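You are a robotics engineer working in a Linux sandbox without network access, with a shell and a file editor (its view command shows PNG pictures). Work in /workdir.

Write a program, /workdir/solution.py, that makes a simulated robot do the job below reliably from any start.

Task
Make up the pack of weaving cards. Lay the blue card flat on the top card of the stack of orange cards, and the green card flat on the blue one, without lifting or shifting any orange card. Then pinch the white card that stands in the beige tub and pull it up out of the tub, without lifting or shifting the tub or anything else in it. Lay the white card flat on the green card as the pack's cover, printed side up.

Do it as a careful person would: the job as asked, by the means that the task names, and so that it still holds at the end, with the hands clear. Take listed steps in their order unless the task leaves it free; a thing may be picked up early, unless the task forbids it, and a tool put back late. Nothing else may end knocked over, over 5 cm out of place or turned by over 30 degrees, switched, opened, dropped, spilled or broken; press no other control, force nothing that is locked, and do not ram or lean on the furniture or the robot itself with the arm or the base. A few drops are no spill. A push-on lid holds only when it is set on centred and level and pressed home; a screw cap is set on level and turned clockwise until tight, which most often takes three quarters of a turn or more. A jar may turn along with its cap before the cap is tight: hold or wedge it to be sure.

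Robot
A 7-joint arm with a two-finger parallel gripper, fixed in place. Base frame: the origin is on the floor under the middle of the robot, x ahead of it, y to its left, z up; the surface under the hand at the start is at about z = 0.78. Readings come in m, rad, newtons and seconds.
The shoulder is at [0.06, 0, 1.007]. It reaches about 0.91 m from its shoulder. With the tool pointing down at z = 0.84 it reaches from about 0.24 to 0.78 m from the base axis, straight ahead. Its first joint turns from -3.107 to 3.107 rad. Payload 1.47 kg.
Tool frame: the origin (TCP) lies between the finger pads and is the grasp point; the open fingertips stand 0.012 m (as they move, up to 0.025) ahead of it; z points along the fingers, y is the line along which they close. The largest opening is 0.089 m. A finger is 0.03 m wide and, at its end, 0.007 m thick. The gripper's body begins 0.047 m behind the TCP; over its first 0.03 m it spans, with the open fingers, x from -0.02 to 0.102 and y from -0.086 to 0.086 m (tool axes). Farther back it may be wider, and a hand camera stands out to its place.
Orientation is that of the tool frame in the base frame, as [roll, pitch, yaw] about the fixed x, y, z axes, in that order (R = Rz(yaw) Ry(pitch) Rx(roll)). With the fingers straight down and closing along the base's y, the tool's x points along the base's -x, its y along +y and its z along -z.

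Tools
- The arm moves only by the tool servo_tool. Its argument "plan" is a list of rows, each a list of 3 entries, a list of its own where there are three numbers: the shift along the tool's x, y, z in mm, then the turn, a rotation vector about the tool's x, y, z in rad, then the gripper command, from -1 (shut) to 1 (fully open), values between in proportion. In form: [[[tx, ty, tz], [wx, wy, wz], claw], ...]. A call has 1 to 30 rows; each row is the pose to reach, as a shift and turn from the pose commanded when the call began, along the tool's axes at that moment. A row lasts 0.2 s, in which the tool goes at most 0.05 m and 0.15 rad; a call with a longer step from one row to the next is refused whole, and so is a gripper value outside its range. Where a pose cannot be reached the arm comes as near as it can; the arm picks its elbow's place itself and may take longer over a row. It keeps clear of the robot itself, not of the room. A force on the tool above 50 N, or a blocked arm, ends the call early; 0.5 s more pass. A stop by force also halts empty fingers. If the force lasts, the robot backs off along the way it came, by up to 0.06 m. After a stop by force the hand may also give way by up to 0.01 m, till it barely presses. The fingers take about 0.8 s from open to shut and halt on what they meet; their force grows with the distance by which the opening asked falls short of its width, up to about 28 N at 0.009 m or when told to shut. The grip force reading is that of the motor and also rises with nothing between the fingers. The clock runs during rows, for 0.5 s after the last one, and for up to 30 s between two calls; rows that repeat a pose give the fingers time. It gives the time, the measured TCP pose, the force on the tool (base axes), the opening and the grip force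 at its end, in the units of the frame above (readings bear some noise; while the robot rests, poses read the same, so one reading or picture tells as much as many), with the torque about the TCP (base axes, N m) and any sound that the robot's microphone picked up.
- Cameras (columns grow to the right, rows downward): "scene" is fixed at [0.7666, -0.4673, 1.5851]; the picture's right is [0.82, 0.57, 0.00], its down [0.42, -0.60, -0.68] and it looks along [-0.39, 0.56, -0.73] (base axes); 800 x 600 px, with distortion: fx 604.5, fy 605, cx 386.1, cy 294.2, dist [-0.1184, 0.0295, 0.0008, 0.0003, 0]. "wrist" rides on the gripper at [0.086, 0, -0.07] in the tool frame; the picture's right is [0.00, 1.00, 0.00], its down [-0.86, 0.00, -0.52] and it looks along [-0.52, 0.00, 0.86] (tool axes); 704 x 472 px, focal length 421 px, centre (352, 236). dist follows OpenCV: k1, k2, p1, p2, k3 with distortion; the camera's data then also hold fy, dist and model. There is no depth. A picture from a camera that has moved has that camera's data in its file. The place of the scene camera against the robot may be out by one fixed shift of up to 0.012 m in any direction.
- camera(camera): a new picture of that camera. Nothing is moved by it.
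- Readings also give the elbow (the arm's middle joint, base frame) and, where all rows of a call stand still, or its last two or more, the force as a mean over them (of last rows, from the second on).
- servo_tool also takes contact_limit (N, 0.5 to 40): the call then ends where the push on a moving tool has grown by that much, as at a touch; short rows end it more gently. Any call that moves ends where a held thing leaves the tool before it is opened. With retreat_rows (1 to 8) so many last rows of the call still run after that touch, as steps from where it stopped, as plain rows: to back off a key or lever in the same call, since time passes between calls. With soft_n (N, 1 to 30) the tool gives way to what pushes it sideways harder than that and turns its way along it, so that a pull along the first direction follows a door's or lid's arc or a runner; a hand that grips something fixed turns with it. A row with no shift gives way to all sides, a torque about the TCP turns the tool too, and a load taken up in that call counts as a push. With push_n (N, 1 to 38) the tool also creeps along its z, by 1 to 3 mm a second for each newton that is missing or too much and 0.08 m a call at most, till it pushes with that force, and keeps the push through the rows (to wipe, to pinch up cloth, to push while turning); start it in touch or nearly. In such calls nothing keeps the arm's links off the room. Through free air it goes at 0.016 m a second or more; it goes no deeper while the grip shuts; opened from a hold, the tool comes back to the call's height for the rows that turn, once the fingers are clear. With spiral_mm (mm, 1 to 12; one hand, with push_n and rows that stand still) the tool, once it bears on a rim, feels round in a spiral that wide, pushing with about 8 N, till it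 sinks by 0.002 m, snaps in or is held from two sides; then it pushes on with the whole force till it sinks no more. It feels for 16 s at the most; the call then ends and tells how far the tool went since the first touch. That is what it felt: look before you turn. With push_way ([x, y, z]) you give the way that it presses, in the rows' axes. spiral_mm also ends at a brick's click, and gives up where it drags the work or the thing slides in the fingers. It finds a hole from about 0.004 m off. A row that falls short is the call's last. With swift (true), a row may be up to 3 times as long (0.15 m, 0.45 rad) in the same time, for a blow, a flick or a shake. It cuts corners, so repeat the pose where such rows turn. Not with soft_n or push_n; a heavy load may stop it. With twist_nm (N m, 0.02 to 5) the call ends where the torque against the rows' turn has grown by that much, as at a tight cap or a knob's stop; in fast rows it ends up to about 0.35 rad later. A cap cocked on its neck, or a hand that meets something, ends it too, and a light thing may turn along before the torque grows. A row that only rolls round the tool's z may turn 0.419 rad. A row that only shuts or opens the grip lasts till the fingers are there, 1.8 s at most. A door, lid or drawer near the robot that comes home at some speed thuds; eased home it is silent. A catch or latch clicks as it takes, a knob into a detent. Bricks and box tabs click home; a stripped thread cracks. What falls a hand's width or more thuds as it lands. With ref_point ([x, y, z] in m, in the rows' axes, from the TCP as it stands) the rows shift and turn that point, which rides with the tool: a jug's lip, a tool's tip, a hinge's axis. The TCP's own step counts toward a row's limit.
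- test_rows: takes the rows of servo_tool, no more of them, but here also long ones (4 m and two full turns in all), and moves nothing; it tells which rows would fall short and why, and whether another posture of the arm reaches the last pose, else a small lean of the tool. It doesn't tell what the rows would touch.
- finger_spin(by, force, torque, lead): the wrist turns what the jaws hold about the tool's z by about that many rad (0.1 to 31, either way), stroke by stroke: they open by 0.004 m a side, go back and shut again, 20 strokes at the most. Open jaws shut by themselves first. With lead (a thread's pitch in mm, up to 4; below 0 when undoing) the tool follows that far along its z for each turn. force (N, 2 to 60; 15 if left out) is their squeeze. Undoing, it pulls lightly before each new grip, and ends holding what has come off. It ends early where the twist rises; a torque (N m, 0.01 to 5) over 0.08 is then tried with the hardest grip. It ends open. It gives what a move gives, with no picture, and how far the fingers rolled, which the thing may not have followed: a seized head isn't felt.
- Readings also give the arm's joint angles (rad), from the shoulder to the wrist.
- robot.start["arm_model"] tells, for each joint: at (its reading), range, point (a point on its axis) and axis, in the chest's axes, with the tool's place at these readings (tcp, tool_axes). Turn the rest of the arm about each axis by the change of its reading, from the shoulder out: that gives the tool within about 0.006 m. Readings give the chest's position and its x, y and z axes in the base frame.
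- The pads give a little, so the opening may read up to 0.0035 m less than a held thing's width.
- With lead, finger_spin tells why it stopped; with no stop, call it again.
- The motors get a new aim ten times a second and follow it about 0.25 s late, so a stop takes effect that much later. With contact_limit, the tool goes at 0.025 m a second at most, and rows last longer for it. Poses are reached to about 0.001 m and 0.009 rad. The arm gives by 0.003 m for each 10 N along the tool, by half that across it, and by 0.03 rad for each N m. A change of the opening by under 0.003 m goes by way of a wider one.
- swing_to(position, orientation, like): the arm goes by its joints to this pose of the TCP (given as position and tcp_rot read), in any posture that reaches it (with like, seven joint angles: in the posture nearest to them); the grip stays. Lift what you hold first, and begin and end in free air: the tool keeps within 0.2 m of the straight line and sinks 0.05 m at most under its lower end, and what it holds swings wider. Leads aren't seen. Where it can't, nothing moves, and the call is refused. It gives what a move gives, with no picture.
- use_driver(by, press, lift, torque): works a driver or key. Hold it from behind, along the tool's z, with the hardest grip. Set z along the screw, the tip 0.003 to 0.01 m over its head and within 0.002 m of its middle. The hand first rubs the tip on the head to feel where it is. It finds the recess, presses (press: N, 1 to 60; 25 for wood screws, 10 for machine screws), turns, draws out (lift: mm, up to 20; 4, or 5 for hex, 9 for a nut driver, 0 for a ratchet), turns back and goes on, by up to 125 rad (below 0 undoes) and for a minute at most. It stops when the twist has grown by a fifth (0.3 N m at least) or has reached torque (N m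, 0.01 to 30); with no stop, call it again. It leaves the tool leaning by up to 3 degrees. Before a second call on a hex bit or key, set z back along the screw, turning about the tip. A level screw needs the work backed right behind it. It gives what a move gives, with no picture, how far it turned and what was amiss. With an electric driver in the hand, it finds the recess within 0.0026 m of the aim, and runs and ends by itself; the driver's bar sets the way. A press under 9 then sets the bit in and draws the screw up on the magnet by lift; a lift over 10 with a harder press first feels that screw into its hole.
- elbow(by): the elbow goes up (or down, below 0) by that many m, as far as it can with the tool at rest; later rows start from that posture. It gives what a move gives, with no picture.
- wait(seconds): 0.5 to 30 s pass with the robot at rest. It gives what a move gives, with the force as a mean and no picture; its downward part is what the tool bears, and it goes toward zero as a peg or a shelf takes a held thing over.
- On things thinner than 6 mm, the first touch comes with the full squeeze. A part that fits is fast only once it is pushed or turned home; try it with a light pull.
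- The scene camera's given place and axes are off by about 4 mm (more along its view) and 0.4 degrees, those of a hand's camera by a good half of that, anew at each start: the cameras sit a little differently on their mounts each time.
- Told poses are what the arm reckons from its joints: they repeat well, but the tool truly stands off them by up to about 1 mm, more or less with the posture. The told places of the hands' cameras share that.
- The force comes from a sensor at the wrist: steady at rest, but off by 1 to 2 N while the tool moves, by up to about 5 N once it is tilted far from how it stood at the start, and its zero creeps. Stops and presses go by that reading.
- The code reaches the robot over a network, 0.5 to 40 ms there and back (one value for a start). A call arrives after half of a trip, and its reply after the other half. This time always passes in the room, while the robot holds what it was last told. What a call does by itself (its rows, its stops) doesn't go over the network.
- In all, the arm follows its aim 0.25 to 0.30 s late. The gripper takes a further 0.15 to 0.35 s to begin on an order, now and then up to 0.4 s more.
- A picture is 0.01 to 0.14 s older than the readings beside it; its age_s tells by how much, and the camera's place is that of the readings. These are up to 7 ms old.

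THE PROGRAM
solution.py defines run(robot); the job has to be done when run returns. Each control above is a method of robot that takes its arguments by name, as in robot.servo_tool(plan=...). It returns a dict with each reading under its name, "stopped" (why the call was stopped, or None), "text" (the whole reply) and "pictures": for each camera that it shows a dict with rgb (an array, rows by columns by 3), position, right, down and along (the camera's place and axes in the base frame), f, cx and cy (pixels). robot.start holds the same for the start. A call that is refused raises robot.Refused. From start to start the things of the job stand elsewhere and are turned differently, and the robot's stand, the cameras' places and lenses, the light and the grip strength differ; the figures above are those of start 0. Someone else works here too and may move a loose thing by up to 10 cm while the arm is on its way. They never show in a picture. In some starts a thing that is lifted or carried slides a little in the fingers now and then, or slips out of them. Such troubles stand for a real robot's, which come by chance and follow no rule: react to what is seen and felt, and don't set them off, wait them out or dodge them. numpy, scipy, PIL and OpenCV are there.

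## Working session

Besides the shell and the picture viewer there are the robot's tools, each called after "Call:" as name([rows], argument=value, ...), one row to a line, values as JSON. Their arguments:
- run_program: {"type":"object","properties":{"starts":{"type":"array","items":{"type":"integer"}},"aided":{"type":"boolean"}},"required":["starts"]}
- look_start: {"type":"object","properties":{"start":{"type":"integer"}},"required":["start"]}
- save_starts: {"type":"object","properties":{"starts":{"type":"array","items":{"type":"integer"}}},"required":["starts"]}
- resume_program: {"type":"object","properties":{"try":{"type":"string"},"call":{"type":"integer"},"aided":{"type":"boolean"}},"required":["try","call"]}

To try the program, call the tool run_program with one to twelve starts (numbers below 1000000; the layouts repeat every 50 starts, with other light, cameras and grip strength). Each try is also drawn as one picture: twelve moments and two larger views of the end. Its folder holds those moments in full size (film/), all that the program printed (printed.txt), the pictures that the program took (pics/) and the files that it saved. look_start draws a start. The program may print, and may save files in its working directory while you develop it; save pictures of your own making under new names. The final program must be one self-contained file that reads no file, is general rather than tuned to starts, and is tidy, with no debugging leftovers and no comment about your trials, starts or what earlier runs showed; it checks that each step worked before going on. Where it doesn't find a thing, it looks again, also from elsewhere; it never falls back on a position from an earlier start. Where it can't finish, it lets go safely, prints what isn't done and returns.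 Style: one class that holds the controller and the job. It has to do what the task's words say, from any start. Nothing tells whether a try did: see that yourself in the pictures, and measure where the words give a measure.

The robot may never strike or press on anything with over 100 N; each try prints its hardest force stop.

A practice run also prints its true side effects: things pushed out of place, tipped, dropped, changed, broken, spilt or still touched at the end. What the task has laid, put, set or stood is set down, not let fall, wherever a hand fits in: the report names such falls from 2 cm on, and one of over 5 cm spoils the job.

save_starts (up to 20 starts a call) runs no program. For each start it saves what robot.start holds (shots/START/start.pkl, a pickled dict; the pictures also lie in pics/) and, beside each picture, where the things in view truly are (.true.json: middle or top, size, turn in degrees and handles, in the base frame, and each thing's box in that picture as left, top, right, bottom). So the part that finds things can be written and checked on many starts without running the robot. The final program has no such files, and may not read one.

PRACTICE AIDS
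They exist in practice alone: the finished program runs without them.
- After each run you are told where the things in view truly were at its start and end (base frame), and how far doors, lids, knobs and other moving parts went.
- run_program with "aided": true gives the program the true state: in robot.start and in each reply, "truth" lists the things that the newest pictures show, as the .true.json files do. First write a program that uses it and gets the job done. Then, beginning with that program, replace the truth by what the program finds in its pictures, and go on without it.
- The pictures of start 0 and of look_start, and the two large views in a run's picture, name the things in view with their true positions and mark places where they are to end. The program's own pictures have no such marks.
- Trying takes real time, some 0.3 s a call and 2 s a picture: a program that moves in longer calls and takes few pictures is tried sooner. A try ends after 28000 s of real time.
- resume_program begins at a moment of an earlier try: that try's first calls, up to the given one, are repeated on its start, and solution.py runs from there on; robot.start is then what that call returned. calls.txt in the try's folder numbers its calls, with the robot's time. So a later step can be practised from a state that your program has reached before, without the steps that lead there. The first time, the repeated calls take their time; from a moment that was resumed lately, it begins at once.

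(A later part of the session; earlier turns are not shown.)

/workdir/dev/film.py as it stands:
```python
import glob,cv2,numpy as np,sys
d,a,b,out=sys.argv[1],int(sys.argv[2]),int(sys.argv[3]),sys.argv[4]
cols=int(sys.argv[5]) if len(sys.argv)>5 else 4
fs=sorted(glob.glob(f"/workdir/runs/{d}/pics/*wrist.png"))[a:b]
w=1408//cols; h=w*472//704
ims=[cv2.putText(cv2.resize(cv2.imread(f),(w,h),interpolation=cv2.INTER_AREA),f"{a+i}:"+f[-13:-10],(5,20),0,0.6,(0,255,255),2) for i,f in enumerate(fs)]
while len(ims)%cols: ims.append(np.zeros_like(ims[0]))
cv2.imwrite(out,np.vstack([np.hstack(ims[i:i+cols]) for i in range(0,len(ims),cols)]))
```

View /tmp/sl.png

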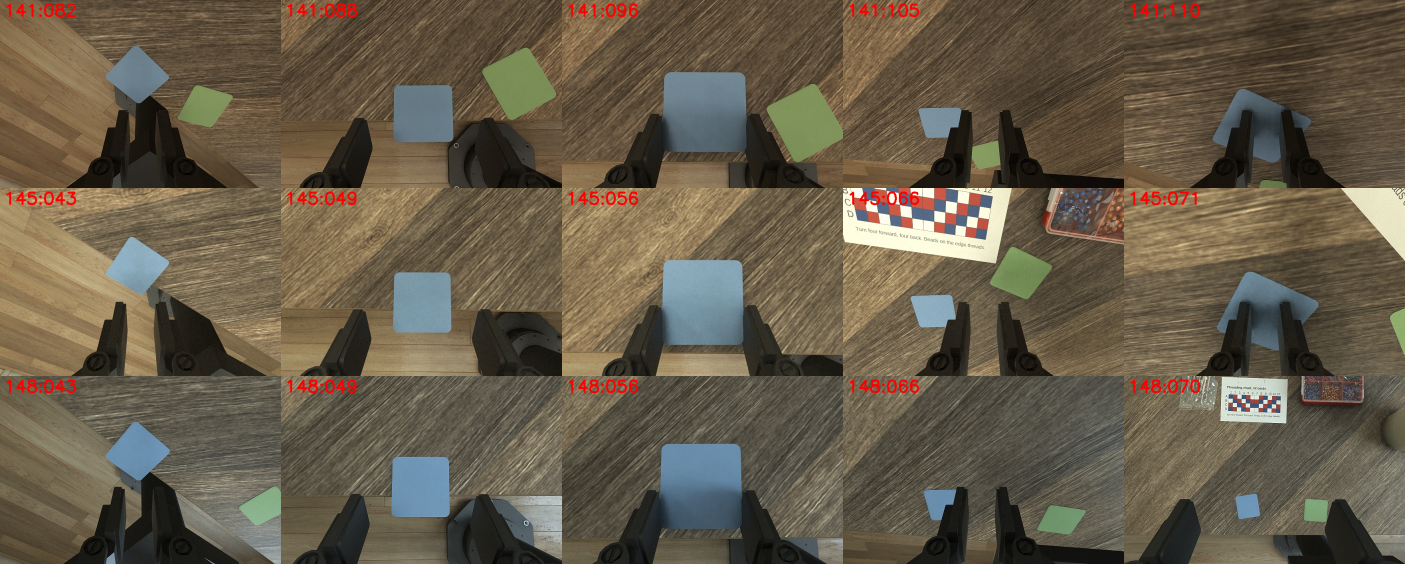

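View /tmp/f.png

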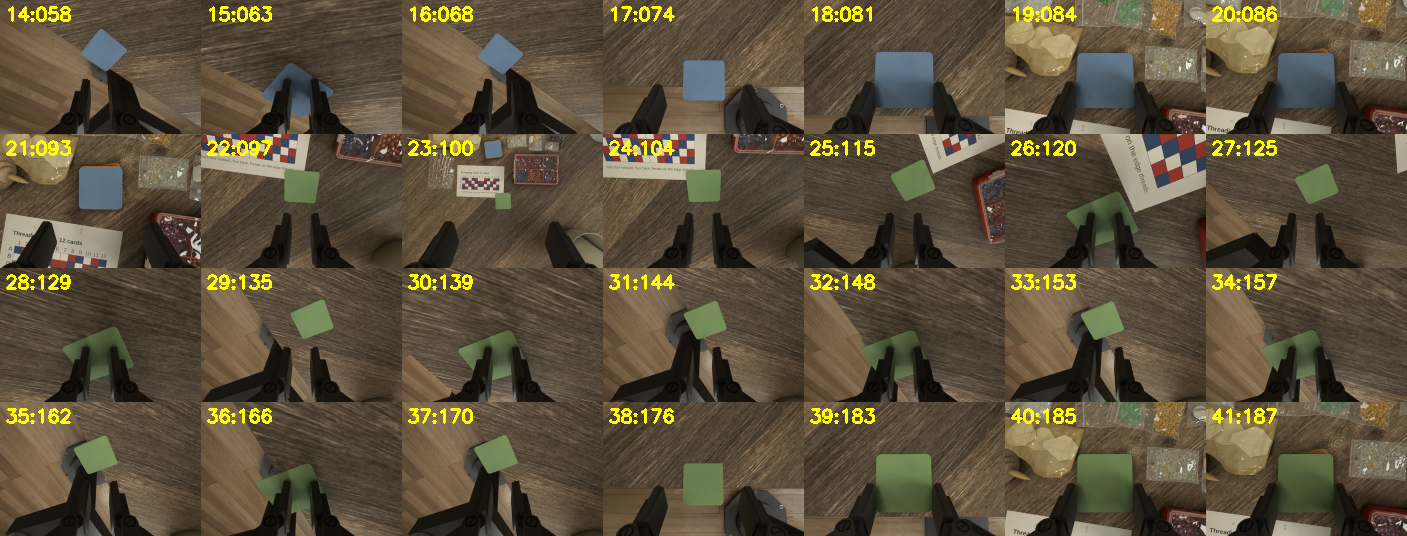

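Call:
run_program(starts=[261,262,267,268,275,253,256,259,271,278,283,287])

```text
start 261: the program ran to its end; ended at 257 s after 180 calls; force stops 0; side effects: none; picture: runs/080_start261/film.png
truly, at the start (base frame, m): blue card blank middle [0.481, 0.286, 0.78], turned 59.0 degrees; weaving card middle [0.699, 0.271, 0.789], turned -83.0 degrees; green card blank middle [0.365, 0.223, 0.78], turned -66.0 degrees; pasteboard stock card middle [0.377, -0.114, 0.845], turned 59.0 degrees; waste tub middle [0.391, -0.091, 0.828], turned -31.0 degrees; bead box lid middle [0.621, 0.123, 0.805], turned to -0.0 degrees (shut 0.0, open 170.0); red bead box middle [0.621, 0.12, 0.792], turned -91.0 degrees; brass bead bangle middle [0.391, -0.091, 0.787], turned -31.0 degrees; black bead bag middle [0.73, 0.065, 0.786], turned -90.0 degrees; gold bugle bead bag middle [0.73, 0.116, 0.783], turned -90.0 degrees; threading chart middle [0.583, 0.32, 0.78], its own corners [[0.527, 0.41, 0.78], [0.521, 0.234, 0.78], [0.639, 0.23, 0.78], [0.645, 0.406, 0.78]], 100% lying open; clear seed bead bag middle [0.732, 0.182, 0.783], turned -90.0 degrees; weaving card middle [0.699, 0.272, 0.788], turned -83.0 degrees; weaving card middle [0.7, 0.271, 0.786], turned -83.0 degrees; weaving card middle [0.702, 0.27, 0.783], turned -80.0 degrees; weaving card middle [0.703, 0.269, 0.781], turned -77.0 degrees
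truly, at the end (base frame, m): pasteboard stock card middle [0.699, 0.27, 0.792], turned 6.0 degrees; waste tub middle [0.391, -0.091, 0.828], turned -31.0 degrees; threading chart middle [0.583, 0.32, 0.78], its own corners [[0.527, 0.41, 0.78], [0.52, 0.235, 0.78], [0.638, 0.23, 0.78], [0.645, 0.405, 0.78]], 100% lying open; bead box lid middle [0.621, 0.123, 0.805], turned to -0.0 degrees (shut 0.0, open 170.0); clear seed bead bag middle [0.732, 0.182, 0.783], turned -90.0 degrees; drop spindle middle [0.72, 0.479, 0.796], turned -13.0 degrees; old shell piece bag middle [0.736, 0.373, 0.786], turned -90.0 degrees; red bead box middle [0.621, 0.12, 0.792], turned -91.0 degrees; green bead bag middle [0.805, 0.279, 0.786], turned -90.0 degrees; amber bead bag middle [0.808, 0.226, 0.786], turned -90.0 degrees; gold bugle bead bag middle [0.73, 0.116, 0.783], turned -90.0 degrees; lace bobbin bag middle [0.629, 0.467, 0.789], turned -90.0 degrees; shell disc bag middle [0.821, 0.144, 0.784], turned -90.0 degrees; bag of spare bags middle [0.809, 0.409, 0.782], turned -90.0 degrees; dark seed bead bag middle [0.84, 0.374, 0.783], turned -90.0 degrees; old card packet middle [0.744, 0.466, 0.782], turned -90.0 degrees
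truly, parts that move: bead box lid turns from 0 (shut) to 170 (open) degrees: -0 at the start, -0 to -0 on the way, -0 at the end; bead scale tare button slides from 0 (shut) to 2 (open) mm: -0 at the start, -0 to -0 on the way, -0 at the end
The pack is made up: blue, green and the white cover.

start 262: the program ran to its end; ended at 223 s after 162 calls; force stops 0; side effects: none; picture: runs/080_start262/film.png
truly, at the start (base frame, m): blue card blank middle [0.54, 0.389, 0.78], turned -7.0 degrees; weaving card middle [0.749, 0.321, 0.789], turned -83.0 degrees; green card blank middle [0.351, 0.347, 0.78], turned -127.0 degrees; pasteboard stock card middle [0.399, 0.093, 0.845], turned -28.0 degrees; waste tub middle [0.422, 0.08, 0.828], turned -118.0 degrees; brass bead bangle middle [0.422, 0.08, 0.787], turned -118.0 degrees; bead box lid middle [0.671, 0.173, 0.805], turned to -0.0 degrees (shut 0.0, open 170.0)
truly, at the end (base frame, m): pasteboard stock card middle [0.749, 0.321, 0.792], turned 7.0 degrees; waste tub middle [0.422, 0.08, 0.828], turned -118.0 degrees; threading chart middle [0.633, 0.37, 0.78], its own corners [[0.577, 0.46, 0.78], [0.571, 0.284, 0.78], [0.689, 0.28, 0.78], [0.695, 0.456, 0.78]], 100% lying open; bead box lid middle [0.671, 0.173, 0.805], turned to -0.0 degrees (shut 0.0, open 170.0); clear seed bead bag middle [0.782, 0.232, 0.783], turned -90.0 degrees; drop spindle middle [0.77, 0.529, 0.796], turned -13.0 degrees; old shell piece bag middle [0.786, 0.423, 0.786], turned -90.0 degrees; red bead box middle [0.671, 0.17, 0.792], turned -91.0 degrees; green bead bag middle [0.855, 0.329, 0.786], turned -90.0 degrees; amber bead bag middle [0.858, 0.276, 0.786], turned -90.0 degrees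; gold bugle bead bag middle [0.78, 0.166, 0.783], turned -90.0 degrees; lace bobbin bag middle [0.679, 0.517, 0.789], turned -90.0 degrees; shell disc bag middle [0.871, 0.194, 0.784], turned -90.0 degrees; bag of spare bags middle [0.859, 0.459, 0.782], turned -90.0 degrees; dark seed bead bag middle [0.89, 0.424, 0.783], turned -90.0 degrees; old card packet middle [0.794, 0.516, 0.782], turned -90.0 degrees
truly, parts that move: bead box lid turns from 0 (shut) to 170 (open) degrees: -0 at the start, -0 to -0 on the way, -0 at the end; bead scale tare button slides from 0 (shut) to 2 (open) mm: -0 at the start, -0 to -0 on the way, -0 at the end
The pack is made up: blue, green and the white cover.

start 267: the program ran to its end; ended at 246 s after 170 calls; force stops 0; side effects: none; picture: runs/080_start267/film.png
truly, at the start (base frame, m): blue card blank middle [0.527, 0.185, 0.78], turned 131.0 degrees; weaving card middle [0.749, 0.221, 0.789], turned -83.0 degrees; green card blank middle [0.315, 0.126, 0.78], turned -150.0 degrees; pasteboard stock card middle [0.356, -0.057, 0.845], turned -165.0 degrees; waste tub middle [0.33, -0.064, 0.828], turned 105.0 degrees; threading chart middle [0.633, 0.27, 0.78], its own corners [[0.577, 0.36, 0.78], [0.571, 0.184, 0.78], [0.689, 0.18, 0.78], [0.695, 0.356, 0.78]], 100% lying open; bead box lid middle [0.671, 0.073, 0.805], turned to -0.0 degrees (shut 0.0, open 170.0); red bead box middle [0.671, 0.07, 0.792], turned -91.0 degrees; lace bobbin bag middle [0.679, 0.417, 0.789], turned -90.0 degrees; weaving card middle [0.749, 0.222, 0.788], turned -83.0 degrees; weaving card middle [0.75, 0.221, 0.787], turned -84.0 degrees; weaving card middle [0.75, 0.221, 0.786], turned -83.0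 degrees; weaving card middle [0.75, 0.22, 0.785], turned -84.0 degrees; weaving card middle [0.751, 0.22, 0.784], turned -83.0 degrees; weaving card middle [0.752, 0.22, 0.783], turned -80.0 degrees; weaving card middle [0.753, 0.219, 0.781], turned -77.0 degrees
truly, at the end (base frame, m): pasteboard stock card middle [0.748, 0.22, 0.792], turned 7.0 degrees; waste tub middle [0.33, -0.064, 0.828], turned 105.0 degrees; threading chart middle [0.634, 0.269, 0.78], its own corners [[0.579, 0.36, 0.78], [0.571, 0.184, 0.78], [0.688, 0.178, 0.78], [0.697, 0.354, 0.78]], 100% lying open; bead box lid middle [0.671, 0.073, 0.805], turned to -0.0 degrees (shut 0.0, open 170.0); clear seed bead bag middle [0.782, 0.132, 0.783], turned -90.0 degrees; red bead box middle [0.671, 0.07, 0.792], turned -91.0 degrees; drop spindle middle [0.77, 0.429, 0.796], turned -13.0 degrees; old shell piece bag middle [0.786, 0.323, 0.786], turned -90.0 degrees; green bead bag middle [0.855, 0.229, 0.786], turned -90.0 degrees; amber bead bag middle [0.858, 0.176, 0.786], turned -90.0 degrees; gold bugle bead bag middle [0.78, 0.066, 0.783], turned -90.0 degrees; lace bobbin bag middle [0.679, 0.417, 0.789], turned -90.0 degrees; shell disc bag middle [0.871, 0.094, 0.784], turned -90.0 degrees; bag of spare bags middle [0.859, 0.359, 0.782], turned -90.0 degrees; dark seed bead bag middle [0.89, 0.324, 0.783], turned -90.0 degrees; old card packet middle [0.794, 0.416, 0.782], turned -90.0 degrees
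truly, parts that move: bead box lid turns from 0 (shut) to 170 (open) degrees: -0 at the start, -0 to -0 on the way, -0 at the end
The pack is made up: blue, green and the white cover.

start 268: the program ran to its end; ended at 246 s after 171 calls; force stops 0; side effects: none; picture: runs/080_start268/film.png
truly, at the start (base frame, m): blue card blank middle [0.461, 0.47, 0.78], turned 87.0 degrees; weaving card middle [0.749, 0.221, 0.789], turned -83.0 degrees; green card blank middle [0.534, 0.156, 0.78], turned 88.0 degrees; pasteboard stock card middle [0.397, -0.199, 0.845], turned -12.0 degrees; waste tub middle [0.423, -0.204, 0.828], turned -102.0 degrees; bead box lid middle [0.671, 0.073, 0.805], turned to -0.0 degrees (shut 0.0, open 170.0); red bead box middle [0.671, 0.07, 0.792], turned -91.0 degrees; threading chart middle [0.633, 0.27, 0.78], its own corners [[0.577, 0.36, 0.78], [0.571, 0.184, 0.78], [0.689, 0.18, 0.78], [0.695, 0.356, 0.78]], 100% lying open; brass bead bangle middle [0.423, -0.204, 0.787], turned -102.0 degrees; weaving card middle [0.749, 0.221, 0.789], turned -83.0 degrees
truly, at the end (base frame, m): pasteboard stock card middle [0.748, 0.22, 0.792], turned 7.0 degrees; waste tub middle [0.423, -0.204, 0.828], turned -102.0 degrees; threading chart middle [0.633, 0.27, 0.78], its own corners [[0.577, 0.36, 0.78], [0.571, 0.184, 0.78], [0.689, 0.18, 0.78], [0.695, 0.356, 0.78]], 100% lying open; bead box lid middle [0.671, 0.073, 0.805], turned to -0.0 degrees (shut 0.0, open 170.0); clear seed bead bag middle [0.782, 0.132, 0.783], turned -90.0 degrees; drop spindle middle [0.77, 0.429, 0.796], turned -13.0 degrees; old shell piece bag middle [0.786, 0.323, 0.786], turned -90.0 degrees; red bead box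 middle [0.671, 0.07, 0.792], turned -91.0 degrees; green bead bag middle [0.855, 0.229, 0.786], turned -90.0 degrees; amber bead bag middle [0.858, 0.176, 0.786], turned -90.0 degrees; gold bugle bead bag middle [0.78, 0.066, 0.783], turned -90.0 degrees; lace bobbin bag middle [0.679, 0.417, 0.789], turned -90.0 degrees; shell disc bag middle [0.871, 0.094, 0.784], turned -90.0 degrees; bag of spare bags middle [0.859, 0.359, 0.782], turned -90.0 degrees; dark seed bead bag middle [0.89, 0.324, 0.783], turned -90.0 degrees; old card packet middle [0.794, 0.416, 0.782], turned -90.0 degrees
truly, parts that move: bead box lid turns from 0 (shut) to 170 (open) degrees: -0 at the start, -0 to -0 on the way, -0 at the end; bead scale tare button slides from 0 (shut) to 2 (open) mm: -0 at the start, -0 to -0 on the way, -0 at the end
The pack is made up: blue, green and the white cover.

start 275: the program ran to its end; ended at 222 s after 156 calls; force stops 0; side effects: none; picture: runs/080_start275/film.png
truly, at the start (base frame, m): blue card blank middle [0.53, 0.327, 0.78], turned -107.0 degrees; weaving card middle [0.749, 0.271, 0.789], turned -83.0 degrees; green card blank middle [0.405, 0.302, 0.78], turned -93.0 degrees; pasteboard stock card middle [0.461, -0.049, 0.845], turned -136.0 degrees; waste tub middle [0.442, -0.068, 0.828], turned 134.0 degrees; bead box lid middle [0.671, 0.123, 0.805], turned to -0.0 degrees (shut 0.0, open 170.0); threading chart middle [0.633, 0.32, 0.78], its own corners [[0.577, 0.41, 0.78], [0.571, 0.234, 0.78], [0.689, 0.23, 0.78], [0.695, 0.406, 0.78]], 100% lying open; red bead box middle [0.671, 0.12, 0.792], turned -91.0 degrees; brass bead bangle middle [0.442, -0.068, 0.787], turned 134.0 degrees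; weaving card middle [0.749, 0.272, 0.788], turned -83.0 degrees
truly, at the end (base frame, m): pasteboard stock card middle [0.749, 0.27, 0.792], turned 6.0 degrees; waste tub middle [0.442, -0.068, 0.828], turned 134.0 degrees; threading chart middle [0.633, 0.32, 0.78], its own corners [[0.577, 0.41, 0.78], [0.571, 0.234, 0.78], [0.689, 0.23, 0.78], [0.695, 0.406, 0.78]], 100% lying open; bead box lid middle [0.671, 0.123, 0.805], turned to -0.0 degrees (shut 0.0, open 170.0); clear seed bead bag middle [0.782, 0.182, 0.783], turned -90.0 degrees; drop spindle middle [0.77, 0.479, 0.796], turned -13.0 degrees; old shell piece bag middle [0.786, 0.373, 0.786], turned -90.0 degrees; red bead box middle [0.671, 0.12, 0.792], turned -91.0 degrees; green bead bag middle [0.855, 0.279, 0.786], turned -90.0 degrees; amber bead bag middle [0.858, 0.226, 0.786], turned -90.0 degrees; gold bugle bead bag middle [0.78, 0.116, 0.783], turned -90.0 degrees; lace bobbin bag middle [0.679, 0.467, 0.789], turned -90.0 degrees; shell disc bag middle [0.871, 0.144, 0.784], turned -90.0 degrees; bag of spare bags middle [0.859, 0.409, 0.782], turned -90.0 degrees; dark seed bead bag middle [0.89, 0.374, 0.783], turned -90.0 degrees; old card packet middle [0.794, 0.466, 0.782], turned -90.0 degrees
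truly, parts that move: bead box lid turns from 0 (shut) to 170 (open) degrees: -0 at the start, -0 to -0 on the way, -0 at the end; bead scale tare button slides from 0 (shut) to 2 (open) mm: -0 at the start, -0 to -0 on the way, -0 at the end
The pack is made up: blue, green and the white cover.

start 253: the program ran to its end; ended at 233 s after 164 calls; force stops 0; side effects: none; picture: runs/080_start253/film.png
truly, at the start (base frame, m): blue card blank middle [0.436, 0.4, 0.78], turned -55.0 degrees; weaving card middle [0.699, 0.221, 0.789], turned -83.0 degrees; green card blank middle [0.405, 0.244, 0.78], turned -114.0 degrees; pasteboard stock card middle [0.426, 0.037, 0.845], turned 62.0 degrees; waste tub middle [0.439, 0.061, 0.828], turned -28.0 degrees; brass bead bangle middle [0.439, 0.061, 0.787], turned -28.0 degrees; bead box lid middle [0.621, 0.073, 0.805], turned to -0.0 degrees (shut 0.0, open 170.0); red bead box middle [0.621, 0.07, 0.792], turned -91.0 degrees; threading chart middle [0.583, 0.27, 0.78], its own corners [[0.527, 0.36, 0.78], [0.521, 0.184, 0.78], [0.639, 0.18, 0.78], [0.645, 0.356, 0.78]], 100% lying open; weaving card middle [0.699, 0.221, 0.789], turned -83.0 degrees; black bead bag middle [0.73, 0.015, 0.786], turned -90.0 degrees; weaving card middle [0.699, 0.222, 0.788], turned -83.0 degrees
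truly, at the end (base frame, m): pasteboard stock card middle [0.7, 0.221, 0.792], turned 7.0 degrees; waste tub middle [0.439, 0.061, 0.828], turned -28.0 degrees; weaving card middle [0.703, 0.219, 0.78], turned -73.0 degrees; threading chart middle [0.583, 0.27, 0.78], its own corners [[0.527, 0.36, 0.78], [0.521, 0.184, 0.78], [0.639, 0.18, 0.78], [0.645, 0.356, 0.78]], 100% lying open; bead box lid middle [0.621, 0.073, 0.805], turned to -0.0 degrees (shut 0.0, open 170.0); clear seed bead bag middle [0.732, 0.132, 0.783], turned -90.0 degrees; drop spindle middle [0.72, 0.429, 0.796], turned -13.0 degrees; old shell piece bag middle [0.736, 0.323, 0.786], turned -90.0 degrees; red bead box middle [0.621, 0.07, 0.792], turned -91.0 degrees; green bead bag middle [0.805, 0.229, 0.786], turned -90.0 degrees; amber bead bag middle [0.808, 0.176, 0.786], turned -90.0 degrees; gold bugle bead bag middle [0.73, 0.066, 0.783], turned -90.0 degrees; lace bobbin bag middle [0.629, 0.417, 0.789], turned -90.0 degrees; shell disc bag middle [0.821, 0.094, 0.784], turned -90.0 degrees; bag of spare bags middle [0.809, 0.359, 0.782], turned -90.0 degrees; dark seed bead bag middle [0.84, 0.324, 0.783], turned -90.0 degrees
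truly, parts that move: bead box lid turns from 0 (shut) to 170 (open) degrees: -0 at the start, -0 to -0 on the way, -0 at the end; bead scale tare button slides from 0 (shut) to 2 (open) mm: -0 at the start, -0 to -0 on the way, -0 at the end
The pack is made up: blue, green and the white cover.

start 256: the program ran to its end; ended at 191 s after 143 calls; force stops 0; side effects: none; picture: runs/080_start256/film.png
truly, at the start (base frame, m): blue card blank middle [0.405, 0.448, 0.78], turned 145.0 degrees; weaving card middle [0.799, 0.321, 0.789], turned -83.0 degrees; green card blank middle [0.488, 0.435, 0.78], turned -113.0 degrees; pasteboard stock card middle [0.524, 0.172, 0.845], turned -43.0 degrees; waste tub middle [0.543, 0.154, 0.828], turned -133.0 degrees; threading chart middle [0.683, 0.37, 0.78], its own corners [[0.627, 0.46, 0.78], [0.621, 0.284, 0.78], [0.739, 0.28, 0.78], [0.745, 0.456, 0.78]], 100% lying open
truly, at the end (base frame, m): pasteboard stock card middle [0.799, 0.32, 0.792], turned 7.0 degrees; waste tub middle [0.543, 0.154, 0.828], turned -133.0 degrees; weaving card middle [0.803, 0.319, 0.781], turned -77.0 degrees; weaving card middle [0.804, 0.319, 0.78], turned -73.0 degrees; threading chart middle [0.683, 0.37, 0.78], its own corners [[0.627, 0.46, 0.78], [0.621, 0.284, 0.78], [0.739, 0.28, 0.78], [0.745, 0.456, 0.78]], 100% lying open; bead box lid middle [0.721, 0.173, 0.805], turned to -0.0 degrees (shut 0.0, open 170.0); clear seed bead bag middle [0.832, 0.232, 0.783], turned -90.0 degrees; red bead box middle [0.721, 0.17, 0.792], turned -91.0 degrees; drop spindle middle [0.82, 0.529, 0.796], turned -13.0 degrees; old shell piece bag middle [0.836, 0.423, 0.786], turned -90.0 degrees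; green bead bag middle [0.905, 0.329, 0.786], turned -90.0 degrees; amber bead bag middle [0.908, 0.276, 0.786], turned -90.0 degrees; gold bugle bead bag middle [0.83, 0.166, 0.783], turned -90.0 degrees; lace bobbin bag middle [0.729, 0.517, 0.789], turned -90.0 degrees; shell disc bag middle [0.921, 0.194, 0.784], turned -90.0 degrees; bag of spare bags middle [0.909, 0.459, 0.782], turned -90.0 degrees
truly, parts that move: bead box lid turns from 0 (shut) to 170 (open) degrees: -0 at the start, -0 to -0 on the way, -0 at the end
The pack is made up: blue, green and the white cover.

start 259: the program ran to its end; ended at 181 s after 134 calls; force stops 0; side effects: none; picture: runs/080_start259/film.png
truly, at the start (base frame, m): blue card blank middle [0.459, 0.485, 0.78], turned -82.0 degrees; weaving card middle [0.749, 0.321, 0.789], turned -83.0 degrees; green card blank middle [0.318, 0.385, 0.78], turned -101.0 degrees; pasteboard stock card middle [0.508, -0.064, 0.845], turned -60.0 degrees; waste tub middle [0.521, -0.087, 0.828], turned -150.0 degrees; threading chart middle [0.633, 0.37, 0.78], its own corners [[0.577, 0.46, 0.78], [0.571, 0.284, 0.78], [0.689, 0.28, 0.78], [0.695, 0.456, 0.78]], 100% lying open
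truly, at the end (base frame, m): pasteboard stock card middle [0.749, 0.32, 0.792], turned 7.0 degrees; waste tub middle [0.521, -0.087, 0.828], turned -150.0 degrees; threading chart middle [0.633, 0.37, 0.78], its own corners [[0.577, 0.46, 0.78], [0.571, 0.284, 0.78], [0.689, 0.28, 0.78], [0.695, 0.456, 0.78]], 100% lying open; bead box lid middle [0.671, 0.173, 0.805], turned to -0.0 degrees (shut 0.0, open 170.0); clear seed bead bag middle [0.782, 0.232, 0.783], turned -90.0 degrees; drop spindle middle [0.77, 0.529, 0.796], turned -13.0 degrees; red bead box middle [0.671, 0.17, 0.792], turned -91.0 degrees; old shell piece bag middle [0.786, 0.423, 0.786], turned -90.0 degrees; green bead bag middle [0.855, 0.329, 0.786], turned -90.0 degrees; amber bead bag middle [0.858, 0.276, 0.786], turned -90.0 degrees; gold bugle bead bag middle [0.78, 0.166, 0.783], turned -90.0 degrees; lace bobbin bag middle [0.679, 0.517, 0.789], turned -90.0 degrees; shell disc bag middle [0.871, 0.194, 0.784], turned -90.0 degrees; bag of spare bags middle [0.859, 0.459, 0.782], turned -90.0 degrees; dark seed bead bag middle [0.89, 0.424, 0.783], turned -90.0 degrees; old card packet middle [0.794, 0.516, 0.782], turned -90.0 degrees
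truly, parts that move: bead scale tare button slides from 0 (shut) to 2 (open) mm: -0 at the start, -0 to -0 on the way, -0 at the end; bead box lid turns from 0 (shut) to 170 (open) degrees: -0 at the start, -0 to -0 on the way, -0 at the end
The pack is made up: blue, green and the white cover.

start 271: the program ran to its end; ended at 214 s after 153 calls; force stops 0; side effects: none; picture: runs/080_start271/film.png
truly, at the start (base frame, m): blue card blank middle [0.295, 0.463, 0.78], turned -8.0 degrees; weaving card middle [0.699, 0.271, 0.789], turned -83.0 degrees; green card blank middle [0.455, 0.21, 0.78], turned -120.0 degrees; pasteboard stock card middle [0.298, 0.104, 0.845], turned -173.0 degrees; waste tub middle [0.272, 0.101, 0.828], turned 97.0 degrees; bead box lid middle [0.621, 0.123, 0.805], turned to -0.0 degrees (shut 0.0, open 170.0); red bead box middle [0.621, 0.12, 0.792], turned -91.0 degrees; black bead bag middle [0.73, 0.065, 0.786], turned -90.0 degrees; measuring jug middle [0.76, -0.128, 0.852], turned 180.0 degrees; gold bugle bead bag middle [0.73, 0.116, 0.783], turned -90.0 degrees
truly, at the end (base frame, m): pasteboard stock card middle [0.699, 0.271, 0.792], turned 7.0 degrees; waste tub middle [0.272, 0.101, 0.828], turned 97.0 degrees; threading chart middle [0.583, 0.32, 0.78], its own corners [[0.527, 0.41, 0.78], [0.521, 0.234, 0.78], [0.639, 0.23, 0.78], [0.645, 0.406, 0.78]], 100% lying open; bead box lid middle [0.621, 0.123, 0.805], turned to -0.0 degrees (shut 0.0, open 170.0); clear seed bead bag middle [0.732, 0.182, 0.783], turned -90.0 degrees; drop spindle middle [0.72, 0.479, 0.796], turned -13.0 degrees; red bead box middle [0.621, 0.12, 0.792], turned -91.0 degrees; old shell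 piece bag middle [0.736, 0.373, 0.786], turned -90.0 degrees; green bead bag middle [0.805, 0.279, 0.786], turned -90.0 degrees; amber bead bag middle [0.808, 0.226, 0.786], turned -90.0 degrees; gold bugle bead bag middle [0.73, 0.116, 0.783], turned -90.0 degrees; lace bobbin bag middle [0.629, 0.467, 0.789], turned -90.0 degrees; shell disc bag middle [0.821, 0.144, 0.784], turned -90.0 degrees; bag of spare bags middle [0.809, 0.409, 0.782], turned -90.0 degrees; old card packet middle [0.744, 0.466, 0.782], turned -90.0 degrees; dark seed bead bag middle [0.84, 0.374, 0.783], turned -90.0 degrees
truly, parts that move: bead box lid turns from 0 (shut) to 170 (open) degrees: -0 at the start, -0 to -0 on the way, -0 at the end; bead scale tare button slides from 0 (shut) to 2 (open) mm: -0 at the start, -0 to -0 on the way, -0 at the end
The pack is made up: blue, green and the white cover.

start 278: the program ran to its end; ended at 194 s after 142 calls; force stops 0; side effects: none; picture: runs/080_start278/film.png
truly, at the start (base frame, m): blue card blank middle [0.468, 0.503, 0.78], turned 80.0 degrees; weaving card middle [0.749, 0.271, 0.789], turned -83.0 degrees; green card blank middle [0.495, 0.39, 0.78], turned -179.0 degrees; pasteboard stock card middle [0.369, -0.014, 0.845], turned 14.0 degrees; waste tub middle [0.395, -0.008, 0.828], turned -77.0 degrees; threading chart middle [0.633, 0.32, 0.78], its own corners [[0.577, 0.41, 0.78], [0.571, 0.234, 0.78], [0.689, 0.23, 0.78], [0.695, 0.406, 0.78]], 100% lying open
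truly, at the end (base frame, m): pasteboard stock card middle [0.749, 0.272, 0.792], turned 7.0 degrees; waste tub middle [0.395, -0.008, 0.828], turned -76.0 degrees; weaving card middle [0.752, 0.27, 0.783], turned -80.0 degrees; weaving card middle [0.753, 0.269, 0.781], turned -77.0 degrees; threading chart middle [0.633, 0.32, 0.78], its own corners [[0.577, 0.41, 0.78], [0.571, 0.234, 0.78], [0.689, 0.23, 0.78], [0.695, 0.406, 0.78]], 100% lying open; bead box lid middle [0.671, 0.123, 0.805], turned to -0.0 degrees (shut 0.0, open 170.0); clear seed bead bag middle [0.782, 0.182, 0.783], turned -90.0 degrees; drop spindle middle [0.77, 0.479, 0.796], turned -13.0 degrees; old shell piece bag middle [0.786, 0.373, 0.786], turned -90.0 degrees; red bead box middle [0.671, 0.12, 0.792], turned -91.0 degrees; green bead bag middle [0.855, 0.279, 0.786], turned -90.0 degrees; amber bead bag middle [0.858, 0.226, 0.786], turned -90.0 degrees; gold bugle bead bag middle [0.78, 0.116, 0.783], turned -90.0 degrees; lace bobbin bag middle [0.679, 0.467, 0.789], turned -90.0 degrees; shell disc bag middle [0.871, 0.144, 0.784], turned -90.0 degrees; bag of spare bags middle [0.859, 0.409, 0.782], turned -90.0 degrees
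truly, parts that move: bead box lid turns from 0 (shut) to 170 (open) degrees: -0 at the start, -0 to -0 on the way, -0 at the end
The pack is made up: blue, green and the white cover.

start 283: the program ran to its end; ended at 679 s after 447 calls; force stops 0; side effects: none; picture: runs/080_start283/film.png
truly, at the start (base frame, m): blue card blank middle [0.367, 0.365, 0.78], turned -49.0 degrees; weaving card middle [0.749, 0.271, 0.789], turned -83.0 degrees; green card blank middle [0.378, 0.182, 0.78], turned 106.0 degrees; pasteboard stock card middle [0.44, -0.11, 0.845], turned -44.0 degrees; waste tub middle [0.459, -0.128, 0.828], turned -134.0 degrees
truly, at the end (base frame, m): pasteboard stock card middle [0.749, 0.271, 0.792], turned -173.0 degrees; waste tub middle [0.459, -0.128, 0.828], turned -134.0 degrees; weaving card middle [0.753, 0.269, 0.781], turned -77.0 degrees; clear seed bead bag middle [0.782, 0.182, 0.783], turned -90.0 degrees; old shell piece bag middle [0.786, 0.373, 0.786], turned -90.0 degrees; green bead bag middle [0.855, 0.279, 0.786], turned -90.0 degrees; drop spindle middle [0.77, 0.479, 0.796], turned -13.0 degrees; amber bead bag middle [0.858, 0.226, 0.786], turned -90.0 degrees; threading chart middle [0.633, 0.32, 0.78], its own corners [[0.577, 0.41, 0.78], [0.571, 0.234, 0.78], [0.689, 0.23, 0.78], [0.695, 0.406, 0.78]], 100% lying open; bead box lid middle [0.671, 0.123, 0.805], turned to -0.0 degrees (shut 0.0, open 170.0); gold bugle bead bag middle [0.78, 0.116, 0.783], turned -90.0 degrees; red bead box middle [0.671, 0.12, 0.792], turned -91.0 degrees; dark seed bead bag middle [0.89, 0.374, 0.783], turned -90.0 degrees; shell disc bag middle [0.871, 0.144, 0.784], turned -90.0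 degrees; bag of spare bags middle [0.859, 0.409, 0.782], turned -90.0 degrees; white mixed bead bag middle [0.923, 0.243, 0.785], turned -90.0 degrees
truly, parts that move: bead box lid turns from 0 (shut) to 170 (open) degrees: -0 at the start, -0 to -0 on the way, -0 at the end; bead scale tare button slides from 0 (shut) to 2 (open) mm: -0 at the start, -0 to -0 on the way, -0 at the end
The white card: it is not in the fingers.
The white card: the card has left the fingers.
The white card: the card has left the fingers.
The white card: it is not to be seen on the pack.
Stopped: the white card lies on something that would be dragged along with it.
Not done: the pack lacks the white card.

start 287: the program ran to its end; ended at 278 s after 191 calls; force stops 0; side effects: none; picture: runs/080_start287/film.png
truly, at the start (base frame, m): blue card blank middle [0.493, 0.427, 0.78], turned -140.0 degrees; weaving card middle [0.749, 0.271, 0.789], turned -83.0 degrees; green card blank middle [0.295, -0.013, 0.78], turned -5.0 degrees; pasteboard stock card middle [0.497, -0.116, 0.845], turned -2.0 degrees; waste tub middle [0.524, -0.117, 0.828], turned -92.0 degrees; bead box lid middle [0.671, 0.123, 0.805], turned to -0.0 degrees (shut 0.0, open 170.0); threading chart middle [0.633, 0.32, 0.78], its own corners [[0.577, 0.41, 0.78], [0.571, 0.234, 0.78], [0.689, 0.23, 0.78], [0.695, 0.406, 0.78]], 100% lying open; red bead box middle [0.671, 0.12, 0.792], turned -91.0 degrees; weaving card middle [0.749, 0.271, 0.789], turned -83.0 degrees; weaving card middle [0.749, 0.272, 0.788], turned -83.0 degrees; weaving card middle [0.75, 0.271, 0.786], turned -83.0 degrees; weaving card middle [0.75, 0.27, 0.785], turned -84.0 degrees; weaving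 card middle [0.751, 0.27, 0.784], turned -83.0 degrees; weaving card middle [0.751, 0.27, 0.784], turned -83.0 degrees; weaving card middle [0.752, 0.27, 0.783], turned -80.0 degrees; weaving card middle [0.753, 0.269, 0.781], turned -77.0 degrees
truly, at the end (base frame, m): pasteboard stock card middle [0.749, 0.271, 0.792], turned 6.0 degrees; waste tub middle [0.524, -0.117, 0.828], turned -92.0 degrees; threading chart middle [0.633, 0.32, 0.78], its own corners [[0.577, 0.41, 0.78], [0.571, 0.234, 0.78], [0.689, 0.23, 0.78], [0.695, 0.406, 0.78]], 100% lying open; bead box lid middle [0.671, 0.123, 0.805], turned to -0.0 degrees (shut 0.0, open 170.0); clear seed bead bag middle [0.782, 0.182, 0.783], turned -90.0 degrees; drop spindle middle [0.77, 0.479, 0.796], turned -13.0 degrees; red bead box middle [0.671, 0.12, 0.792], turned -91.0 degrees; old shell piece bag middle [0.786, 0.373, 0.786], turned -90.0 degrees; green bead bag middle [0.855, 0.279, 0.786], turned -90.0 degrees; amber bead bag middle [0.858, 0.226, 0.786], turned -90.0 degrees; gold bugle bead bag middle [0.78, 0.116, 0.783], turned -90.0 degrees; lace bobbin bag middle [0.679, 0.467, 0.789], turned -90.0 degrees; shell disc bag middle [0.871, 0.144, 0.784], turned -90.0 degrees; bag of spare bags middle [0.859, 0.409, 0.782], turned -90.0 degrees; dark seed bead bag middle [0.89, 0.374, 0.783], turned -90.0 degrees; old card packet middle [0.794, 0.466, 0.782], turned -90.0 degrees
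truly, parts that move: bead box lid turns from 0 (shut) to 170 (open) degrees: -0 at the start, -0 to -0 on the way, -0 at the end; bead scale tare button slides from 0 (shut) to 2 (open) mm: -0 at the start, -0 to -0 on the way, -0 at the end
The green card: it has moved.
The pack is made up: blue, green and the white cover.
```

```bash
cd /workdir; cmp solution.py dev/clean_078.py && echo same; n=$(ls runs/080_start283/pics | grep -c wrist.png); echo $n; python3 dev/film.py 080_start283 $((n-18)) $n /tmp/f.png 6; tail -70 runs/080_start283/calls.txt | tr '\n' ';'
```

```text
same
99
378 570.6 s servo_tool;379 570.7 s camera;380 575.2 s servo_tool;381 576.6 s servo_tool;382 578.7 s servo_tool;383 578.7 s camera;384 579.9 s servo_tool;385 581.5 s servo_tool;386 582.6 s servo_tool;387 583.9 s servo_tool;388 584.7 s servo_tool;389 584.7 s camera;390 588.8 s servo_tool;391 591.7 s swing_to;392 593.0 s servo_tool;393 594.0 s servo_tool;394 594.0 s camera;395 594.8 s servo_tool;396 596.3 s servo_tool;397 598.6 s servo_tool;398 600.0 s servo_tool;399 601.4 s servo_tool;400 601.4 s camera;401 606.0 s servo_tool;402 606.0 s camera;403 607.3 s servo_tool;404 607.4 s camera;405 608.5 s servo_tool;406 610.1 s servo_tool;407 611.4 s servo_tool;408 612.9 s servo_tool;409 613.6 s servo_tool;410 613.6 s camera;411 617.8 s servo_tool;412 619.0 s servo_tool;413 619.7 s servo_tool;414 619.7 s camera;415 624.1 s servo_tool;416 626.1 s swing_to;417 627.1 s servo_tool;418 627.1 s camera;419 629.2 s servo_tool;420 633.7 s swing_to;421 635.0 s servo_tool;422 635.8 s servo_tool;423 635.8 s camera;424 638.1 s servo_tool;425 640.2 s swing_to;426 641.1 s servo_tool;427 641.1 s camera;428 643.3 s servo_tool;429 648.4 s swing_to;430 649.4 s servo_tool;431 649.4 s camera;432 651.5 s servo_tool;433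 656.1 s swing_to;434 657.5 s servo_tool;435 658.2 s servo_tool;436 658.2 s camera;437 660.4 s servo_tool;438 662.2 s swing_to;439 663.7 s servo_tool;440 663.7 s camera;441 668.4 s servo_tool;442 669.9 s servo_tool;443 669.9 s camera;444 673.6 s servo_tool;445 675.1 s servo_tool;446 675.1 s camera;447 678.7 s servo_tool;
```

View /workdir/runs/080_start283/film.png

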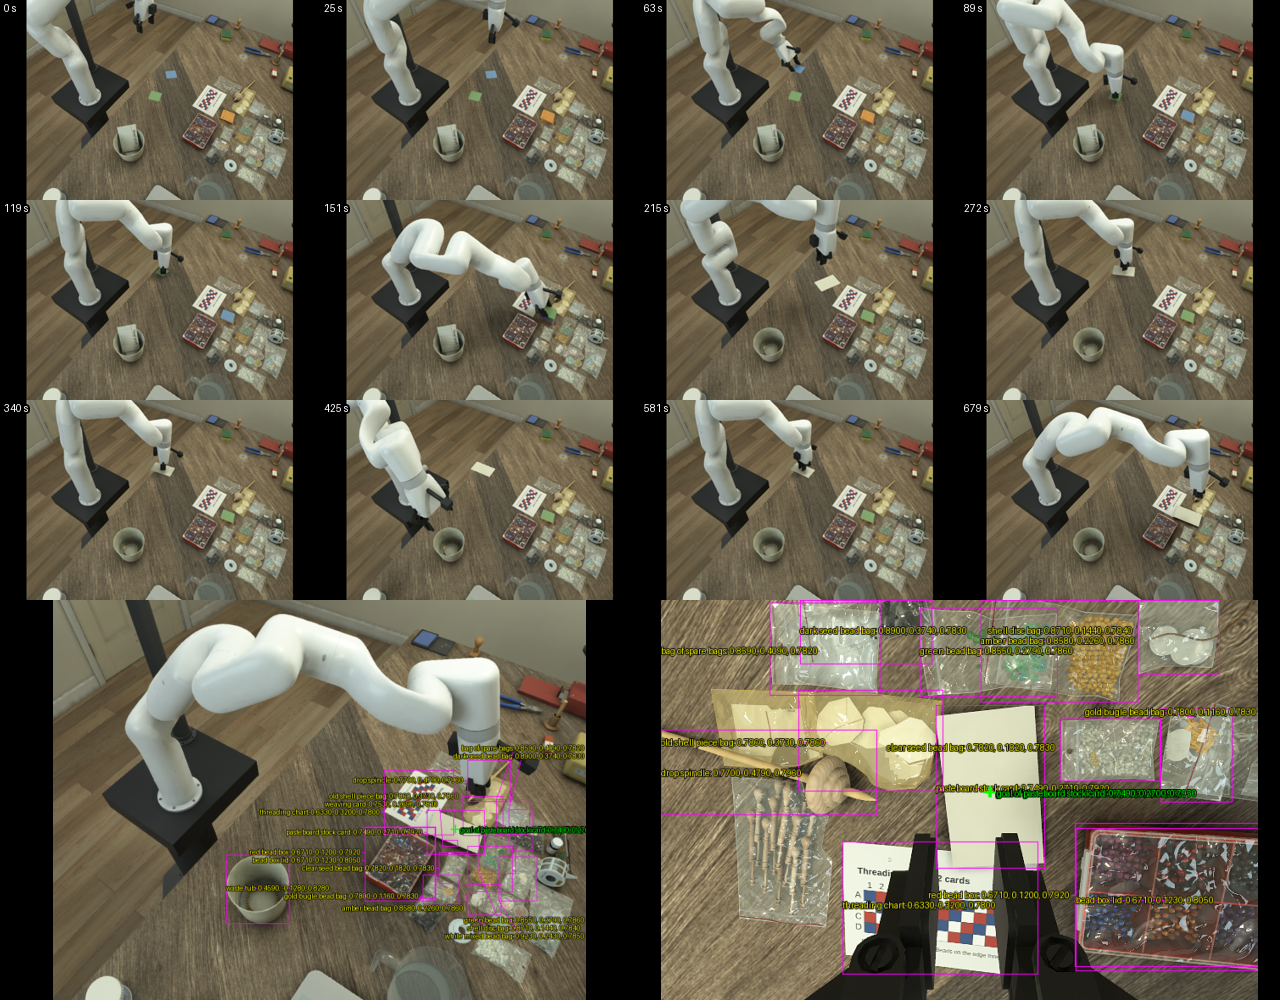

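View /tmp/f.png

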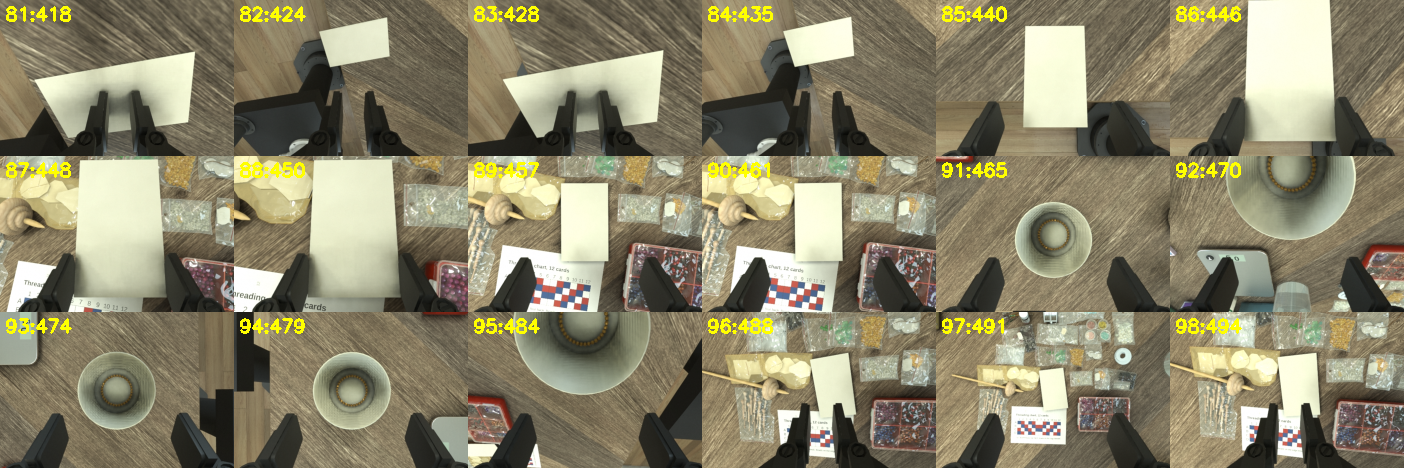

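```bash
cd /workdir; python3 dev/film.py 080_start283 27 45 /tmp/f.png 6; sed -n 112,160p runs/080_start283/calls.txt | tr '\n' ';'
```

```text
112 158.9 s servo_tool;113 158.9 s camera;114 160.7 s servo_tool;115 162.9 s swing_to;116 163.9 s servo_tool;117 163.9 s camera;118 165.6 s servo_tool;119 167.4 s swing_to;120 168.7 s servo_tool;121 169.5 s servo_tool;122 169.5 s camera;123 170.6 s servo_tool;124 172.6 s servo_tool;125 174.1 s servo_tool;126 175.6 s servo_tool;127 177.6 s servo_tool;128 177.6 s camera;129 179.1 s servo_tool;130 181.3 s swing_to;131 181.4 s camera;132 182.5 s servo_tool;133 184.3 s servo_tool;134 185.6 s servo_tool;135 186.3 s servo_tool;136 188.3 s swing_to;137 189.2 s servo_tool;138 189.2 s camera;139 191.5 s servo_tool;140 194.7 s swing_to;141 195.7 s servo_tool;142 195.7 s camera;143 198.1 s servo_tool;144 203.2 s swing_to;145 204.1 s servo_tool;146 204.1 s camera;147 206.6 s servo_tool;148 209.2 s swing_to;149 210.7 s servo_tool;150 210.7 s camera;151 215.3 s servo_tool;152 217.5 s swing_to;153 219.0 s servo_tool;154 219.0 s camera;155 225.1 s servo_tool;156 227.3 s servo_tool;157 227.3 s camera;158 233.6 s servo_tool;159 234.9 s servo_tool;160 237.1 s servo_tool;
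```

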